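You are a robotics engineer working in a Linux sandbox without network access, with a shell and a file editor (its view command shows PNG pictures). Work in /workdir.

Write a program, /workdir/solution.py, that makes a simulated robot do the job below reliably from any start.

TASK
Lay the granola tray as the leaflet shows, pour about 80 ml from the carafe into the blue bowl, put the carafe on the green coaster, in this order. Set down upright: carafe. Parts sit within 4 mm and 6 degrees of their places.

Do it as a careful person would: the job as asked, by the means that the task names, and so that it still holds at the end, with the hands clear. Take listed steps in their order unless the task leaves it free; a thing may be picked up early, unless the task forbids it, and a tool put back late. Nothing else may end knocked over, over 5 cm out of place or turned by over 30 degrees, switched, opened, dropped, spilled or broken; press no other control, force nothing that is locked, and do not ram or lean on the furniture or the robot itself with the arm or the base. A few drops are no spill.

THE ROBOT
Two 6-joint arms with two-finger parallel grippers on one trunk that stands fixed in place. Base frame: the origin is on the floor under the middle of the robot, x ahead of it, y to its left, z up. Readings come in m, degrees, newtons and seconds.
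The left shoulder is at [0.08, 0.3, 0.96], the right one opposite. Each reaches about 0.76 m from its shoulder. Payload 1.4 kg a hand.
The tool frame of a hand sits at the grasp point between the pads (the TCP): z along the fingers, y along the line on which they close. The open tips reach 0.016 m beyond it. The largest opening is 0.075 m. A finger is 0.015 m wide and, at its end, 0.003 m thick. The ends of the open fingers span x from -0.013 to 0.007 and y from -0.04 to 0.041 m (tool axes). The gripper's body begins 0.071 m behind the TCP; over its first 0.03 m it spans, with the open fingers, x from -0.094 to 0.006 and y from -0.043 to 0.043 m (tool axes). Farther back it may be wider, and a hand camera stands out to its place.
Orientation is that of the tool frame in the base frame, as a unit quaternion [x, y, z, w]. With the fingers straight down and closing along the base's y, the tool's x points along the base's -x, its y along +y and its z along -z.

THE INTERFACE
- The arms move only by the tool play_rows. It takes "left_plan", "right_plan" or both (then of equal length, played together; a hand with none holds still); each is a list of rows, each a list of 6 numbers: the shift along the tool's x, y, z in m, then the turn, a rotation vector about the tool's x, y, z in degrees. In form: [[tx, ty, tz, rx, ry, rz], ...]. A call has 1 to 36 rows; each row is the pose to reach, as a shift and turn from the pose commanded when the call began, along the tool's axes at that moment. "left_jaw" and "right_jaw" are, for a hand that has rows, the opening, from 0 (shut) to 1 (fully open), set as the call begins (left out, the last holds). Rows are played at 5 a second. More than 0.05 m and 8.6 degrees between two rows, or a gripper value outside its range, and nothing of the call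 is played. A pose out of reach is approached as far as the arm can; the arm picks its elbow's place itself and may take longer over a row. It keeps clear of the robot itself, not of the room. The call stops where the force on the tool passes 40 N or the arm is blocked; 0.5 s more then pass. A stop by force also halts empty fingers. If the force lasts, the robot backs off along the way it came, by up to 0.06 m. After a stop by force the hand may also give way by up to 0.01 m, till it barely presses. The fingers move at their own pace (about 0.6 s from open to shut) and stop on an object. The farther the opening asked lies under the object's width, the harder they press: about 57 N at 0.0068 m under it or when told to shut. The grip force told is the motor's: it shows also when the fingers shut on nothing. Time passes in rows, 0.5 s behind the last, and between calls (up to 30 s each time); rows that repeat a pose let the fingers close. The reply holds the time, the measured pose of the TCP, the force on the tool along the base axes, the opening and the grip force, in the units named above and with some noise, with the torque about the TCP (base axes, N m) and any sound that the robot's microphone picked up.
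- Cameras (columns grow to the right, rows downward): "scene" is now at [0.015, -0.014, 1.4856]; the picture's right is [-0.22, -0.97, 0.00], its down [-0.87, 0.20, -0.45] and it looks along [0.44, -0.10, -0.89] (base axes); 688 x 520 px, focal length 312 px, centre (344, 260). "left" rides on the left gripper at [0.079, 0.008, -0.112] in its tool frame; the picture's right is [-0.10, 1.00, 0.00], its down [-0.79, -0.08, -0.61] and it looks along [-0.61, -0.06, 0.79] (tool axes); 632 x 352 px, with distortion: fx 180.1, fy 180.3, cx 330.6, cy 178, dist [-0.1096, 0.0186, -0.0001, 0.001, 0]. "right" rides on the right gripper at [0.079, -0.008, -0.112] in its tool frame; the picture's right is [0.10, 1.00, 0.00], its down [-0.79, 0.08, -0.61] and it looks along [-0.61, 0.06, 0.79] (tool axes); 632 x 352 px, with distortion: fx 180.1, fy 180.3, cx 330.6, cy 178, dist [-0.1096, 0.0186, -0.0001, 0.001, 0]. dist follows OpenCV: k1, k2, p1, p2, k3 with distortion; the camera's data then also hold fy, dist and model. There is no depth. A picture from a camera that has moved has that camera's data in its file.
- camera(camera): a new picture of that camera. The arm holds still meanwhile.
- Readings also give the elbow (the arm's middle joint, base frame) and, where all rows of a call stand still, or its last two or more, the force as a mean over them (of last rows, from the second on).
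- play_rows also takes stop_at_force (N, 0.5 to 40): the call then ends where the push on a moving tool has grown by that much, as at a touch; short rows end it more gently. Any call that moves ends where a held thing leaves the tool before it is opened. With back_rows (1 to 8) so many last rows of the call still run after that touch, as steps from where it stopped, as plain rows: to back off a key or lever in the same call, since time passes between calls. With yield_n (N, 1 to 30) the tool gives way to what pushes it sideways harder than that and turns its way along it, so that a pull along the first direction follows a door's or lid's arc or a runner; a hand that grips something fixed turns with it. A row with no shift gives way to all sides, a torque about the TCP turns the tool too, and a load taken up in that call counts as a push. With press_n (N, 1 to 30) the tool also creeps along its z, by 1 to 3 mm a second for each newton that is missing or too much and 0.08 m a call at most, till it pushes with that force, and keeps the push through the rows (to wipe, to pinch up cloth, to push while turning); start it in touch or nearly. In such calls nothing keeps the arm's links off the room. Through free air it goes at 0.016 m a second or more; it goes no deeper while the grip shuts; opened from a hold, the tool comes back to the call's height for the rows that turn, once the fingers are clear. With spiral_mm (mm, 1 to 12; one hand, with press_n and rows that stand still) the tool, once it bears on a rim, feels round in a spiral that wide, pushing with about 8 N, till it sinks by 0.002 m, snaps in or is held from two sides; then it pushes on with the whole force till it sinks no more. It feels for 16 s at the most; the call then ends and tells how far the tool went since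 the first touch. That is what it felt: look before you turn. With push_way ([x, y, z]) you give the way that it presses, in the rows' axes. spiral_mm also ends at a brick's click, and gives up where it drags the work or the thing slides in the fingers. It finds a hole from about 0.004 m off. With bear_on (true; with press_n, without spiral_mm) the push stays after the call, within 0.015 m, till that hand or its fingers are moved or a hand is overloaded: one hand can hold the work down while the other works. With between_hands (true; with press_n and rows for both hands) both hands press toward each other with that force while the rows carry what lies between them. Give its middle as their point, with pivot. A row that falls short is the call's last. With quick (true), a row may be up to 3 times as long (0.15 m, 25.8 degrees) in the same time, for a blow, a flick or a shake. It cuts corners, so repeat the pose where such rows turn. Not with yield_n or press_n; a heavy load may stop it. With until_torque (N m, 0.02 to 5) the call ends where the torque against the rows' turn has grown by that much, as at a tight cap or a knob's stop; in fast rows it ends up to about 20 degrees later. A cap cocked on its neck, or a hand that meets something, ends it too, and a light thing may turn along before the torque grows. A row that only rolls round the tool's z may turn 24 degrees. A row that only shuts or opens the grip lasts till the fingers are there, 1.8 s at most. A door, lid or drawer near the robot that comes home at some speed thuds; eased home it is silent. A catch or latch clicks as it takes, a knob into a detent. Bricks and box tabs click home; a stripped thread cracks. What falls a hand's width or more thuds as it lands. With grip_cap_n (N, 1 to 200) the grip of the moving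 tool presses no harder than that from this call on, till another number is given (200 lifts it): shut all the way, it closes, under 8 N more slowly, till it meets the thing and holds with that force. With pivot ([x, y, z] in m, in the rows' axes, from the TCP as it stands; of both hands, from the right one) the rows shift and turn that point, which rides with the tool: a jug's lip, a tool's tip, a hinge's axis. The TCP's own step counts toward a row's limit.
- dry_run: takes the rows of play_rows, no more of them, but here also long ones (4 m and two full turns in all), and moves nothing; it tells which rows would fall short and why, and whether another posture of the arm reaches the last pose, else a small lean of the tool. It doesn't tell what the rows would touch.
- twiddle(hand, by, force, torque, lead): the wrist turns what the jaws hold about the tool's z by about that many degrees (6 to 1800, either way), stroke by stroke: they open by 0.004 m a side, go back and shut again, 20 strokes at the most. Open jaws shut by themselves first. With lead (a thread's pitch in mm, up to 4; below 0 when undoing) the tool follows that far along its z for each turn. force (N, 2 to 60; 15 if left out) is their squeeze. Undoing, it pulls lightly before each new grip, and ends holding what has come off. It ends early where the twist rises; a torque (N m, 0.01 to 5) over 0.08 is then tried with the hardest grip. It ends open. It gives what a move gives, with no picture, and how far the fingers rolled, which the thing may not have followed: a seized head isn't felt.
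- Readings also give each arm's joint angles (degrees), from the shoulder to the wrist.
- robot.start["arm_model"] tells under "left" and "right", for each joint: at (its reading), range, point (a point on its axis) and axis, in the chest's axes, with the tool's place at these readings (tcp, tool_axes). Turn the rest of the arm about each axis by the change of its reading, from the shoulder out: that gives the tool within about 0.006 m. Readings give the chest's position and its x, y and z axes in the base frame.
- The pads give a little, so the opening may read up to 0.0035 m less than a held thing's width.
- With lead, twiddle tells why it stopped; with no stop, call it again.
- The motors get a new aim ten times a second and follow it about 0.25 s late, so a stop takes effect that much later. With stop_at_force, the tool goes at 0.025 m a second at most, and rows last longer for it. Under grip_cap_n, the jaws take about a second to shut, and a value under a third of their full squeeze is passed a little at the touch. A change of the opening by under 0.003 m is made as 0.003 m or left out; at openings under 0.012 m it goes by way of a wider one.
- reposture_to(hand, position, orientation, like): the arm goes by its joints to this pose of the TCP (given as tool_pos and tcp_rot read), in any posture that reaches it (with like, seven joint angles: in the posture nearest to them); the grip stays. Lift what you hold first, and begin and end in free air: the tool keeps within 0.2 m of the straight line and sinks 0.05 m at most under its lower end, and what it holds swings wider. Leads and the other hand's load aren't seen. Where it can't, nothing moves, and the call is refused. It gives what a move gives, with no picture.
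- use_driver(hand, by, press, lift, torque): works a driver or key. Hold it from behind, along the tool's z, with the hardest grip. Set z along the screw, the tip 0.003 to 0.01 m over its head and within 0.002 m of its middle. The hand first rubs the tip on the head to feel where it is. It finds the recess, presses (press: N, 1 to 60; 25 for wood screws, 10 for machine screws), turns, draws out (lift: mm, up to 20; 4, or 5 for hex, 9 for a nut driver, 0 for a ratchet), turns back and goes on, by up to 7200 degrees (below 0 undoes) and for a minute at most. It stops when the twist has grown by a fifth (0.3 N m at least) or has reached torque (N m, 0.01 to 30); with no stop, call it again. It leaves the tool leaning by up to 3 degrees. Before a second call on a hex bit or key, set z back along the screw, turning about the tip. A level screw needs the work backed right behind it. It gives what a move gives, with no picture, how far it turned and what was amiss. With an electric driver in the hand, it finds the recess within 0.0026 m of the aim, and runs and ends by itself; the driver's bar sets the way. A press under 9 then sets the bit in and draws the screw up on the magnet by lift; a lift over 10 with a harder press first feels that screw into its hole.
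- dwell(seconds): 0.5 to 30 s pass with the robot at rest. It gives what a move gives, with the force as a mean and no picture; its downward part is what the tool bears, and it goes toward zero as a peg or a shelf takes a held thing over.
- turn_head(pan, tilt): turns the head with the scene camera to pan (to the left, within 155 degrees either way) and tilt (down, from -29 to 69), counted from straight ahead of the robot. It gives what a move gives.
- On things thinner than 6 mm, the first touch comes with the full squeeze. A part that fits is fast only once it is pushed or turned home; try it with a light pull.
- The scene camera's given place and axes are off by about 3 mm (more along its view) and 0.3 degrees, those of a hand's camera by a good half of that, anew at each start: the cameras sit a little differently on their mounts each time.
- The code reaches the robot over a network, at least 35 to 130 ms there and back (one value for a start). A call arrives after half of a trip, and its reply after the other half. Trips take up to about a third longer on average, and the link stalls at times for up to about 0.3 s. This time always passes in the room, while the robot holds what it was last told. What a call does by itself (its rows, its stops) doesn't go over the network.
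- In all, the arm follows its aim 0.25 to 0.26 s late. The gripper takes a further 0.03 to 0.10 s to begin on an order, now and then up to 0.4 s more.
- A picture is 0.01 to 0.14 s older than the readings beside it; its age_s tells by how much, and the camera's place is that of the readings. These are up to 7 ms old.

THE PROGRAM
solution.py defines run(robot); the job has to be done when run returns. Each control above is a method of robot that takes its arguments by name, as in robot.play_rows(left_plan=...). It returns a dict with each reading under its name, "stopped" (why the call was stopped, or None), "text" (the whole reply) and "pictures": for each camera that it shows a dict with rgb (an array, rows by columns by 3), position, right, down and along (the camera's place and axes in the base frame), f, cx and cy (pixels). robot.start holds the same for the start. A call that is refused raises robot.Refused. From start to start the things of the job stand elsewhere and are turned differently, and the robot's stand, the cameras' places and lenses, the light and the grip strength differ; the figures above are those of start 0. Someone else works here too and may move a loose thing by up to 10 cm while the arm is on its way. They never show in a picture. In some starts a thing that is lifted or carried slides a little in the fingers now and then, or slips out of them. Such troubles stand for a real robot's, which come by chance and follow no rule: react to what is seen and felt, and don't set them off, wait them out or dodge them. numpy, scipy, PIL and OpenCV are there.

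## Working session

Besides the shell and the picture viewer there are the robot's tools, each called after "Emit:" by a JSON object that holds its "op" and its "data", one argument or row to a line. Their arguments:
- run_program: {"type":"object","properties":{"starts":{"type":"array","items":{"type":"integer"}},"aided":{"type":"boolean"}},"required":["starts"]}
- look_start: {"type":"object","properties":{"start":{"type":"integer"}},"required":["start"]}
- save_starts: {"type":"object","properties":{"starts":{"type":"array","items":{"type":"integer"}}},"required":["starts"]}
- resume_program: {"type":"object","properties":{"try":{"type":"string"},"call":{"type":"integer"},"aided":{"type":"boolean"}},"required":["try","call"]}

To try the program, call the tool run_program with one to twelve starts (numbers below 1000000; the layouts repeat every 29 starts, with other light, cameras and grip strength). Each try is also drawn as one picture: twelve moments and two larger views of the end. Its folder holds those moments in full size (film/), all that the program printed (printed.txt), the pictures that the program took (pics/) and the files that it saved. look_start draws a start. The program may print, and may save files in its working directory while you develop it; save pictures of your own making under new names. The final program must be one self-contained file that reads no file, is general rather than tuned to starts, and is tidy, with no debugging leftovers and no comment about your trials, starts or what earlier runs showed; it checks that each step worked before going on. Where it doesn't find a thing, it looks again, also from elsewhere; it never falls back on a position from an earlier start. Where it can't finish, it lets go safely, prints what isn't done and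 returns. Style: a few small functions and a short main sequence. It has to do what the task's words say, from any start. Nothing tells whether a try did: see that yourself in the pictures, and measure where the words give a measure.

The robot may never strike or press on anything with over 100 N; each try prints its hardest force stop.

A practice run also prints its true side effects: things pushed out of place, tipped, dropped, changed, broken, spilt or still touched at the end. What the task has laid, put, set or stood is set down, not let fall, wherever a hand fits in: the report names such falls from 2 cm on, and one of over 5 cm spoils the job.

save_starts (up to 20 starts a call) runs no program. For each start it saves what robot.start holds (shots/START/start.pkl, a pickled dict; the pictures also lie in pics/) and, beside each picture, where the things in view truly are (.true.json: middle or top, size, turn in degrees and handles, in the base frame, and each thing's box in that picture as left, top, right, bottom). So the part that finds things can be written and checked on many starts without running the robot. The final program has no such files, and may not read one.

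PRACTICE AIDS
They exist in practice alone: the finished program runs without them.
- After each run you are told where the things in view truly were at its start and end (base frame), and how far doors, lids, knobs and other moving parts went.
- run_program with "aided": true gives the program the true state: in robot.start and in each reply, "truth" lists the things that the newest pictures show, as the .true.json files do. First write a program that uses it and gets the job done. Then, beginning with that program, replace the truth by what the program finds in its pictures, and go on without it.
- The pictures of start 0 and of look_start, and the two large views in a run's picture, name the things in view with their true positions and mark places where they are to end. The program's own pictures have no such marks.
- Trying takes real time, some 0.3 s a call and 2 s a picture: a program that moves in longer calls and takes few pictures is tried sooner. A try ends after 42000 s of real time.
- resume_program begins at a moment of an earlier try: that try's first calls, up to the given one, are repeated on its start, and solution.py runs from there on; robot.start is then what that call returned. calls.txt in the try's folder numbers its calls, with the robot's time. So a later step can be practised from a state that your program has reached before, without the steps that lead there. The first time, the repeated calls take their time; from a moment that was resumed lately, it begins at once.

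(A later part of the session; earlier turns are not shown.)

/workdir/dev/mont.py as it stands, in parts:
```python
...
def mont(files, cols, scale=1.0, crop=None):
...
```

View /workdir/dev/c.png

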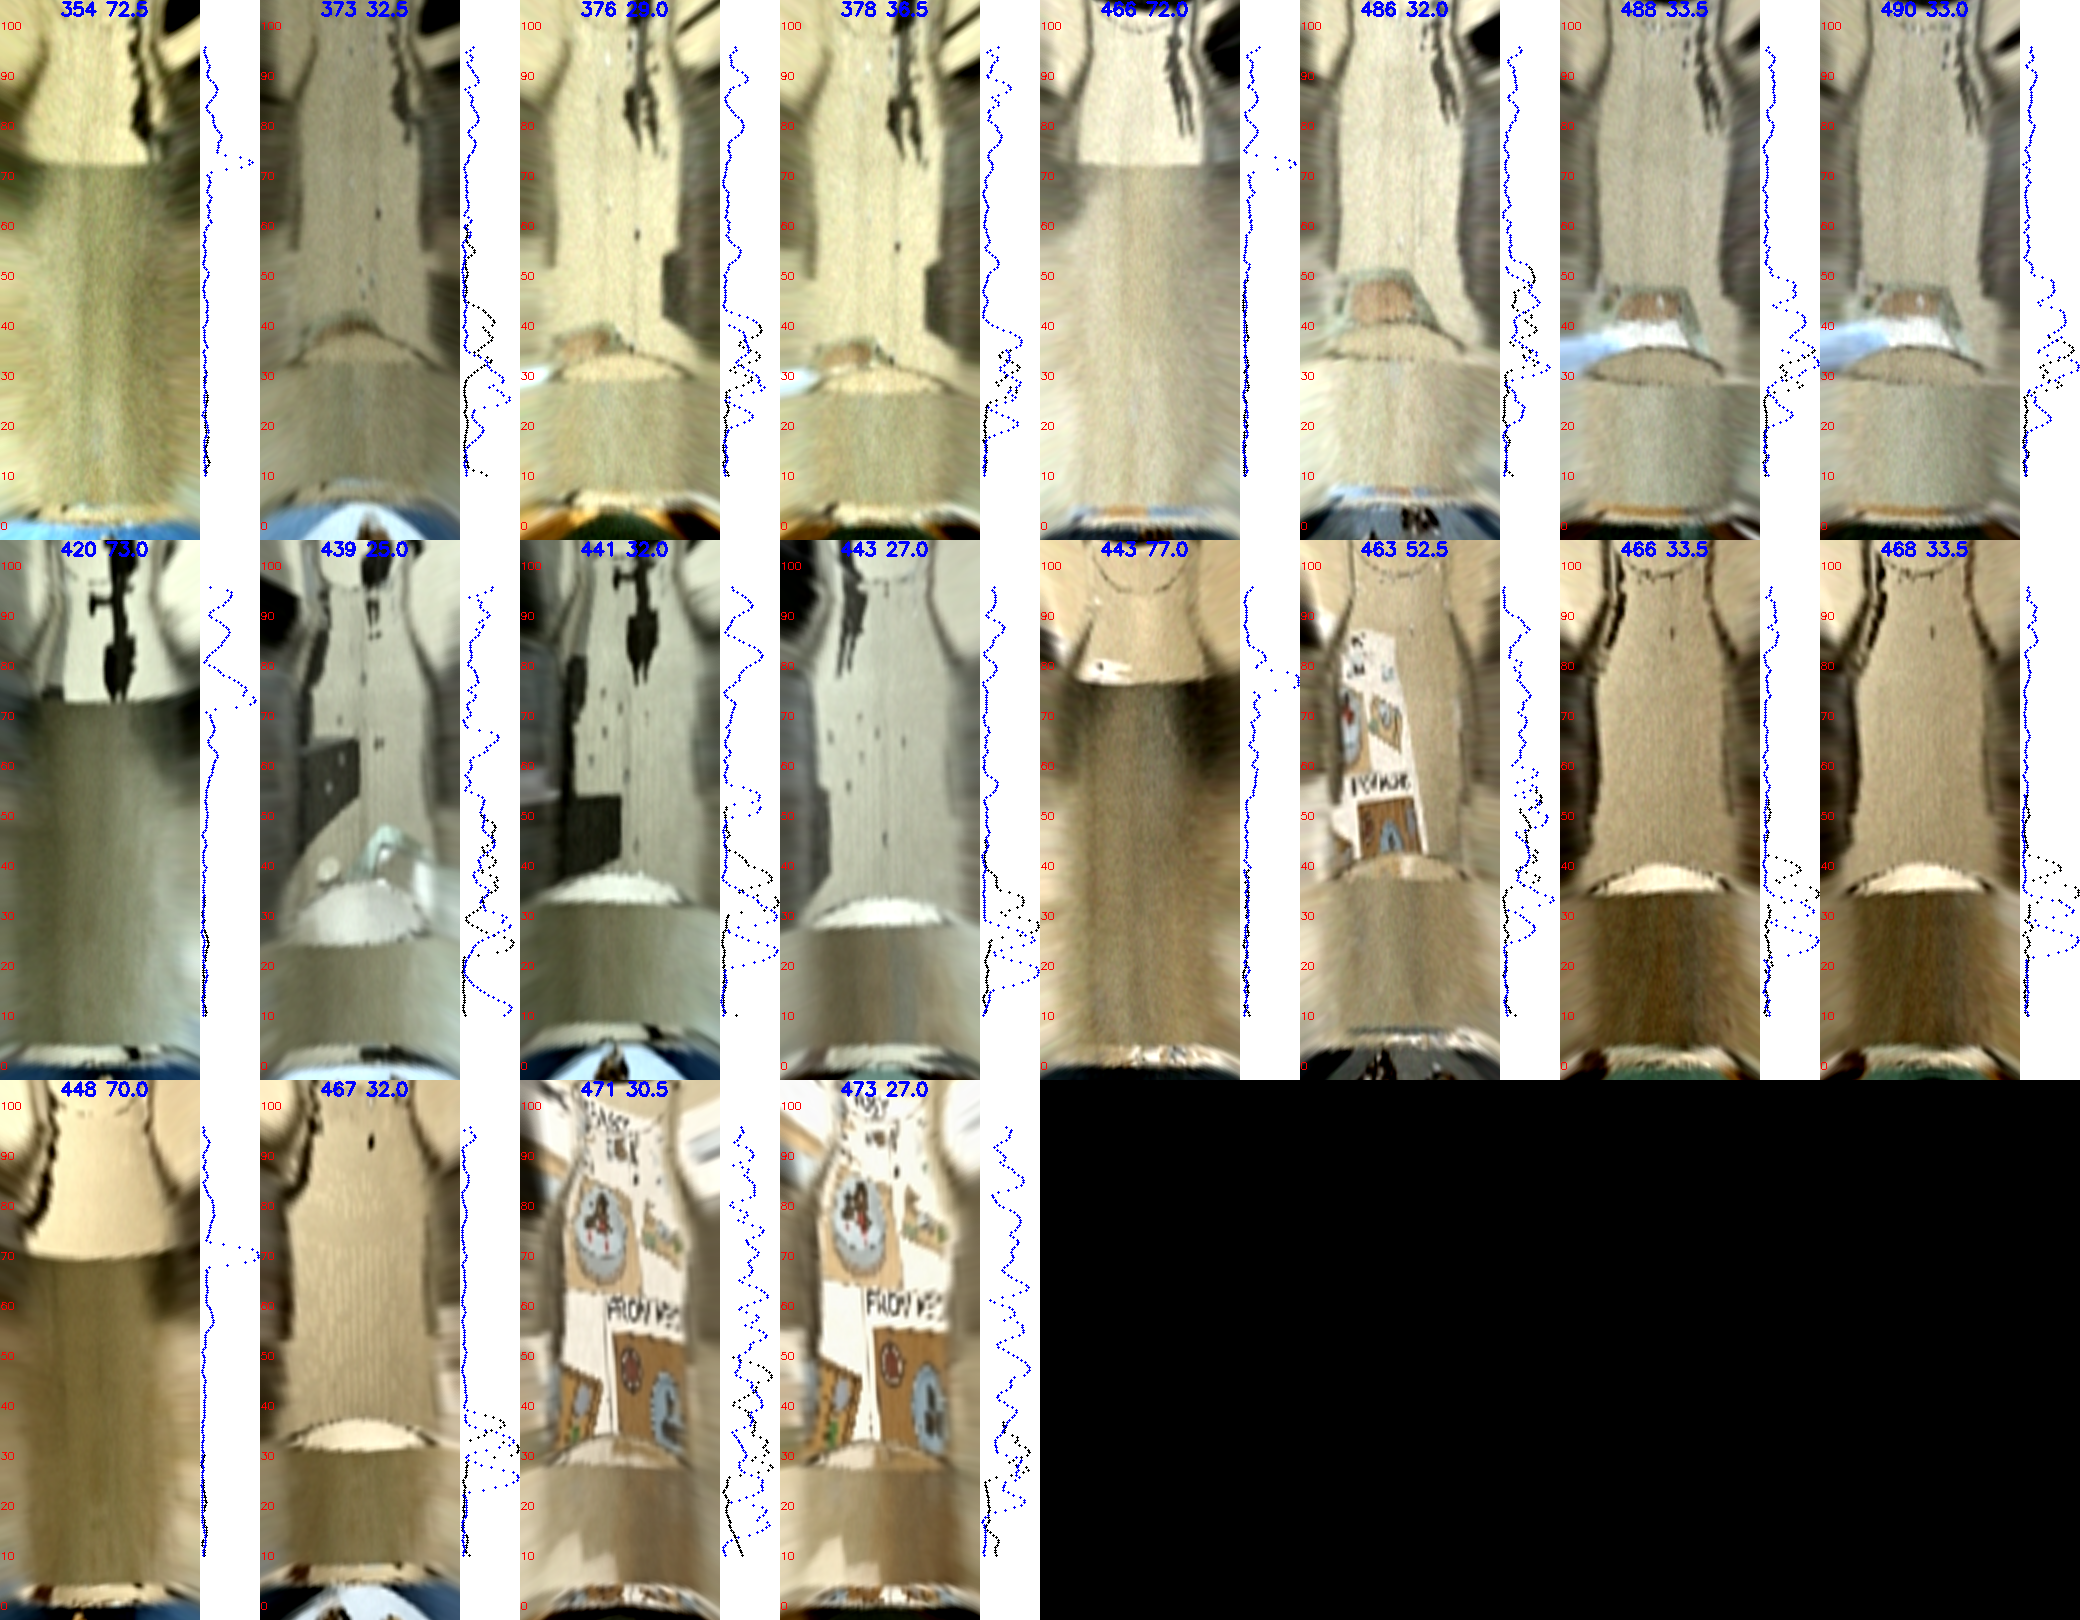

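```bash
cd /workdir; cmp solution.py dev/final.py && cmp solution.py runs/058_start180/solution.py && echo "solution.py is the version that ran"; grep -nE "open\(|pickle|json|truth|debug|import (os|sys)|/workdir|TODO" solution.py; grep -n "print(" solution.py; awk 'length>120' solution.py | wc -l; wc -l solution.py
cd dev; python - <<'E'
import glob,cv2,numpy as np,util as U
ims=[]
for r in ('056_start152','058_start177','058_start179'):
    d='/workdir/runs/'+r; calls=[l for l in open(d+'/calls.txt') if l[0].isdigit()]
    print(r,[l.strip()[:150] for l in calls if len(l.split())>4][:5])
    fs=sorted(glob.glob(d+'/pics/*.png'),key=lambda f:int(f.split('/')[-1].split('_')[0]))
    sc=[f for f in fs if 'scene' in f][1:]
    row=[]
    for f in sc:
        im=cv2.imread(f)[130:330,130:560].copy(); cv2.putText(im,r[-3:]+' '+f.split('/')[-1][:3],(5,20),0,.6,(0,0,255),2); row.append(im)
    print(len(row)); ims+=row+[row[0]*0]*(-len(row)%5)
cv2.imwrite('c.png',U.mont(ims,5,.9))
E
```

```text
solution.py is the version that ran
1163:            print(f"the {thing.kind.name} is not where it was set down")
1227:            print(f"{trouble}; looking again")
1393:            print("a cluster lies off its place in the milk; setting it back")
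1396:            print(f"{trouble}; looking again")
1428:    print(f"{table.poured:.0f} ml poured")
1462:        print(f"Not done: {', '.join(name for name, _ in steps)} ({trouble})")
0
1463 solution.py
056_start152 []
11
058_start177 []
11
058_start179 []
14
```

View /workdir/dev/c.png

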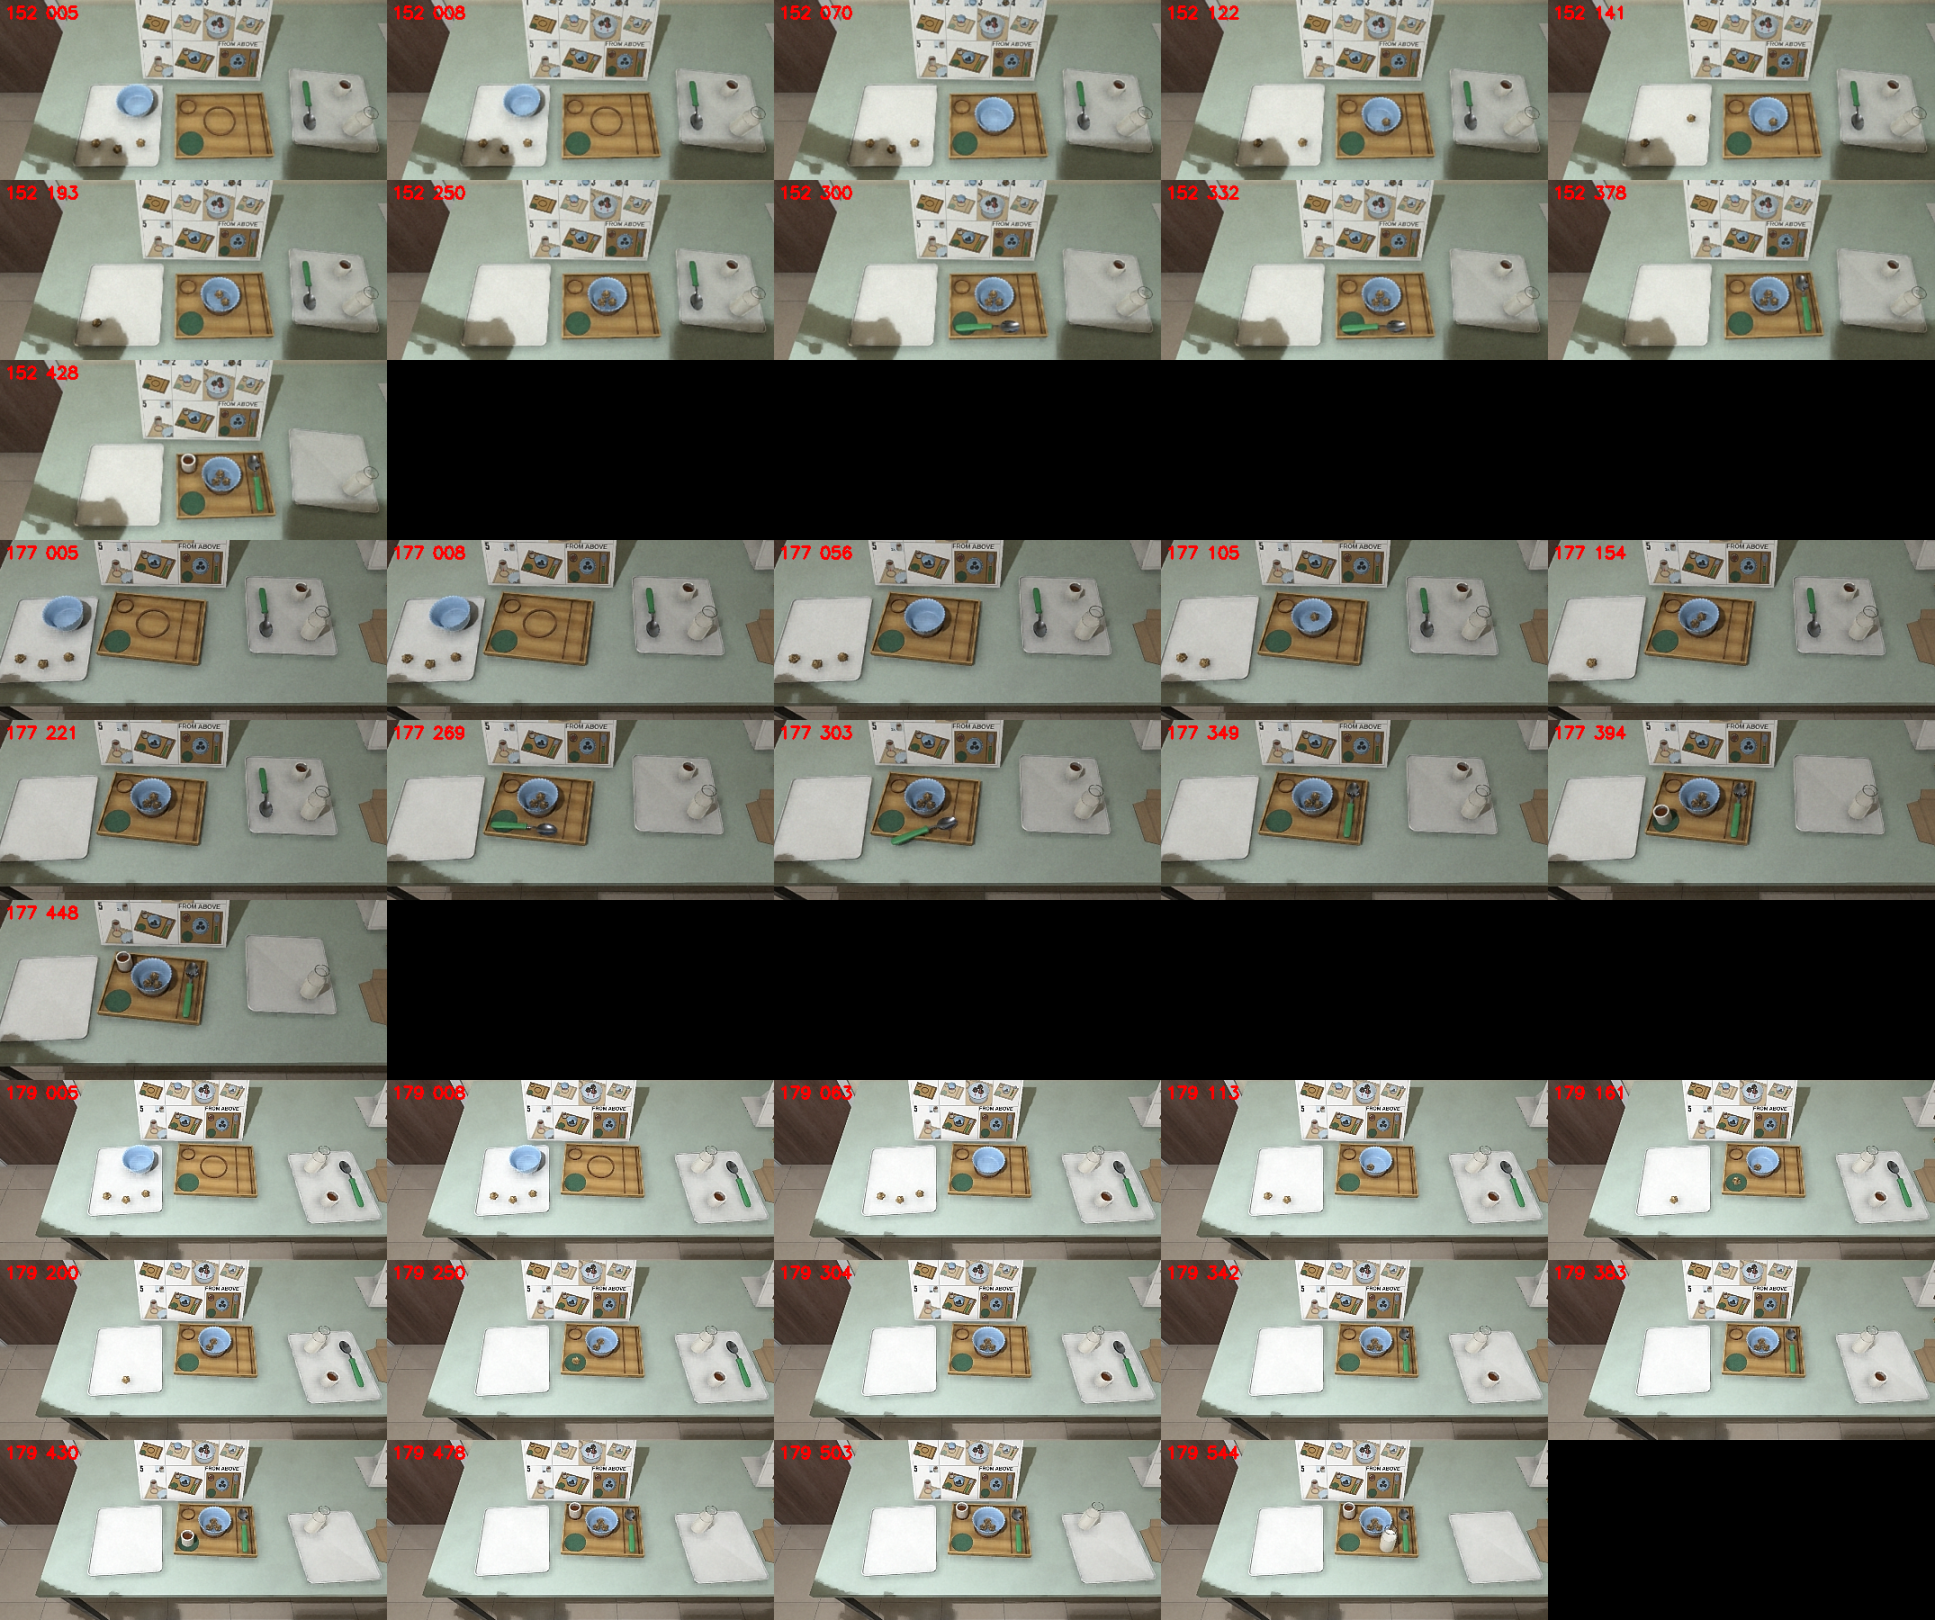

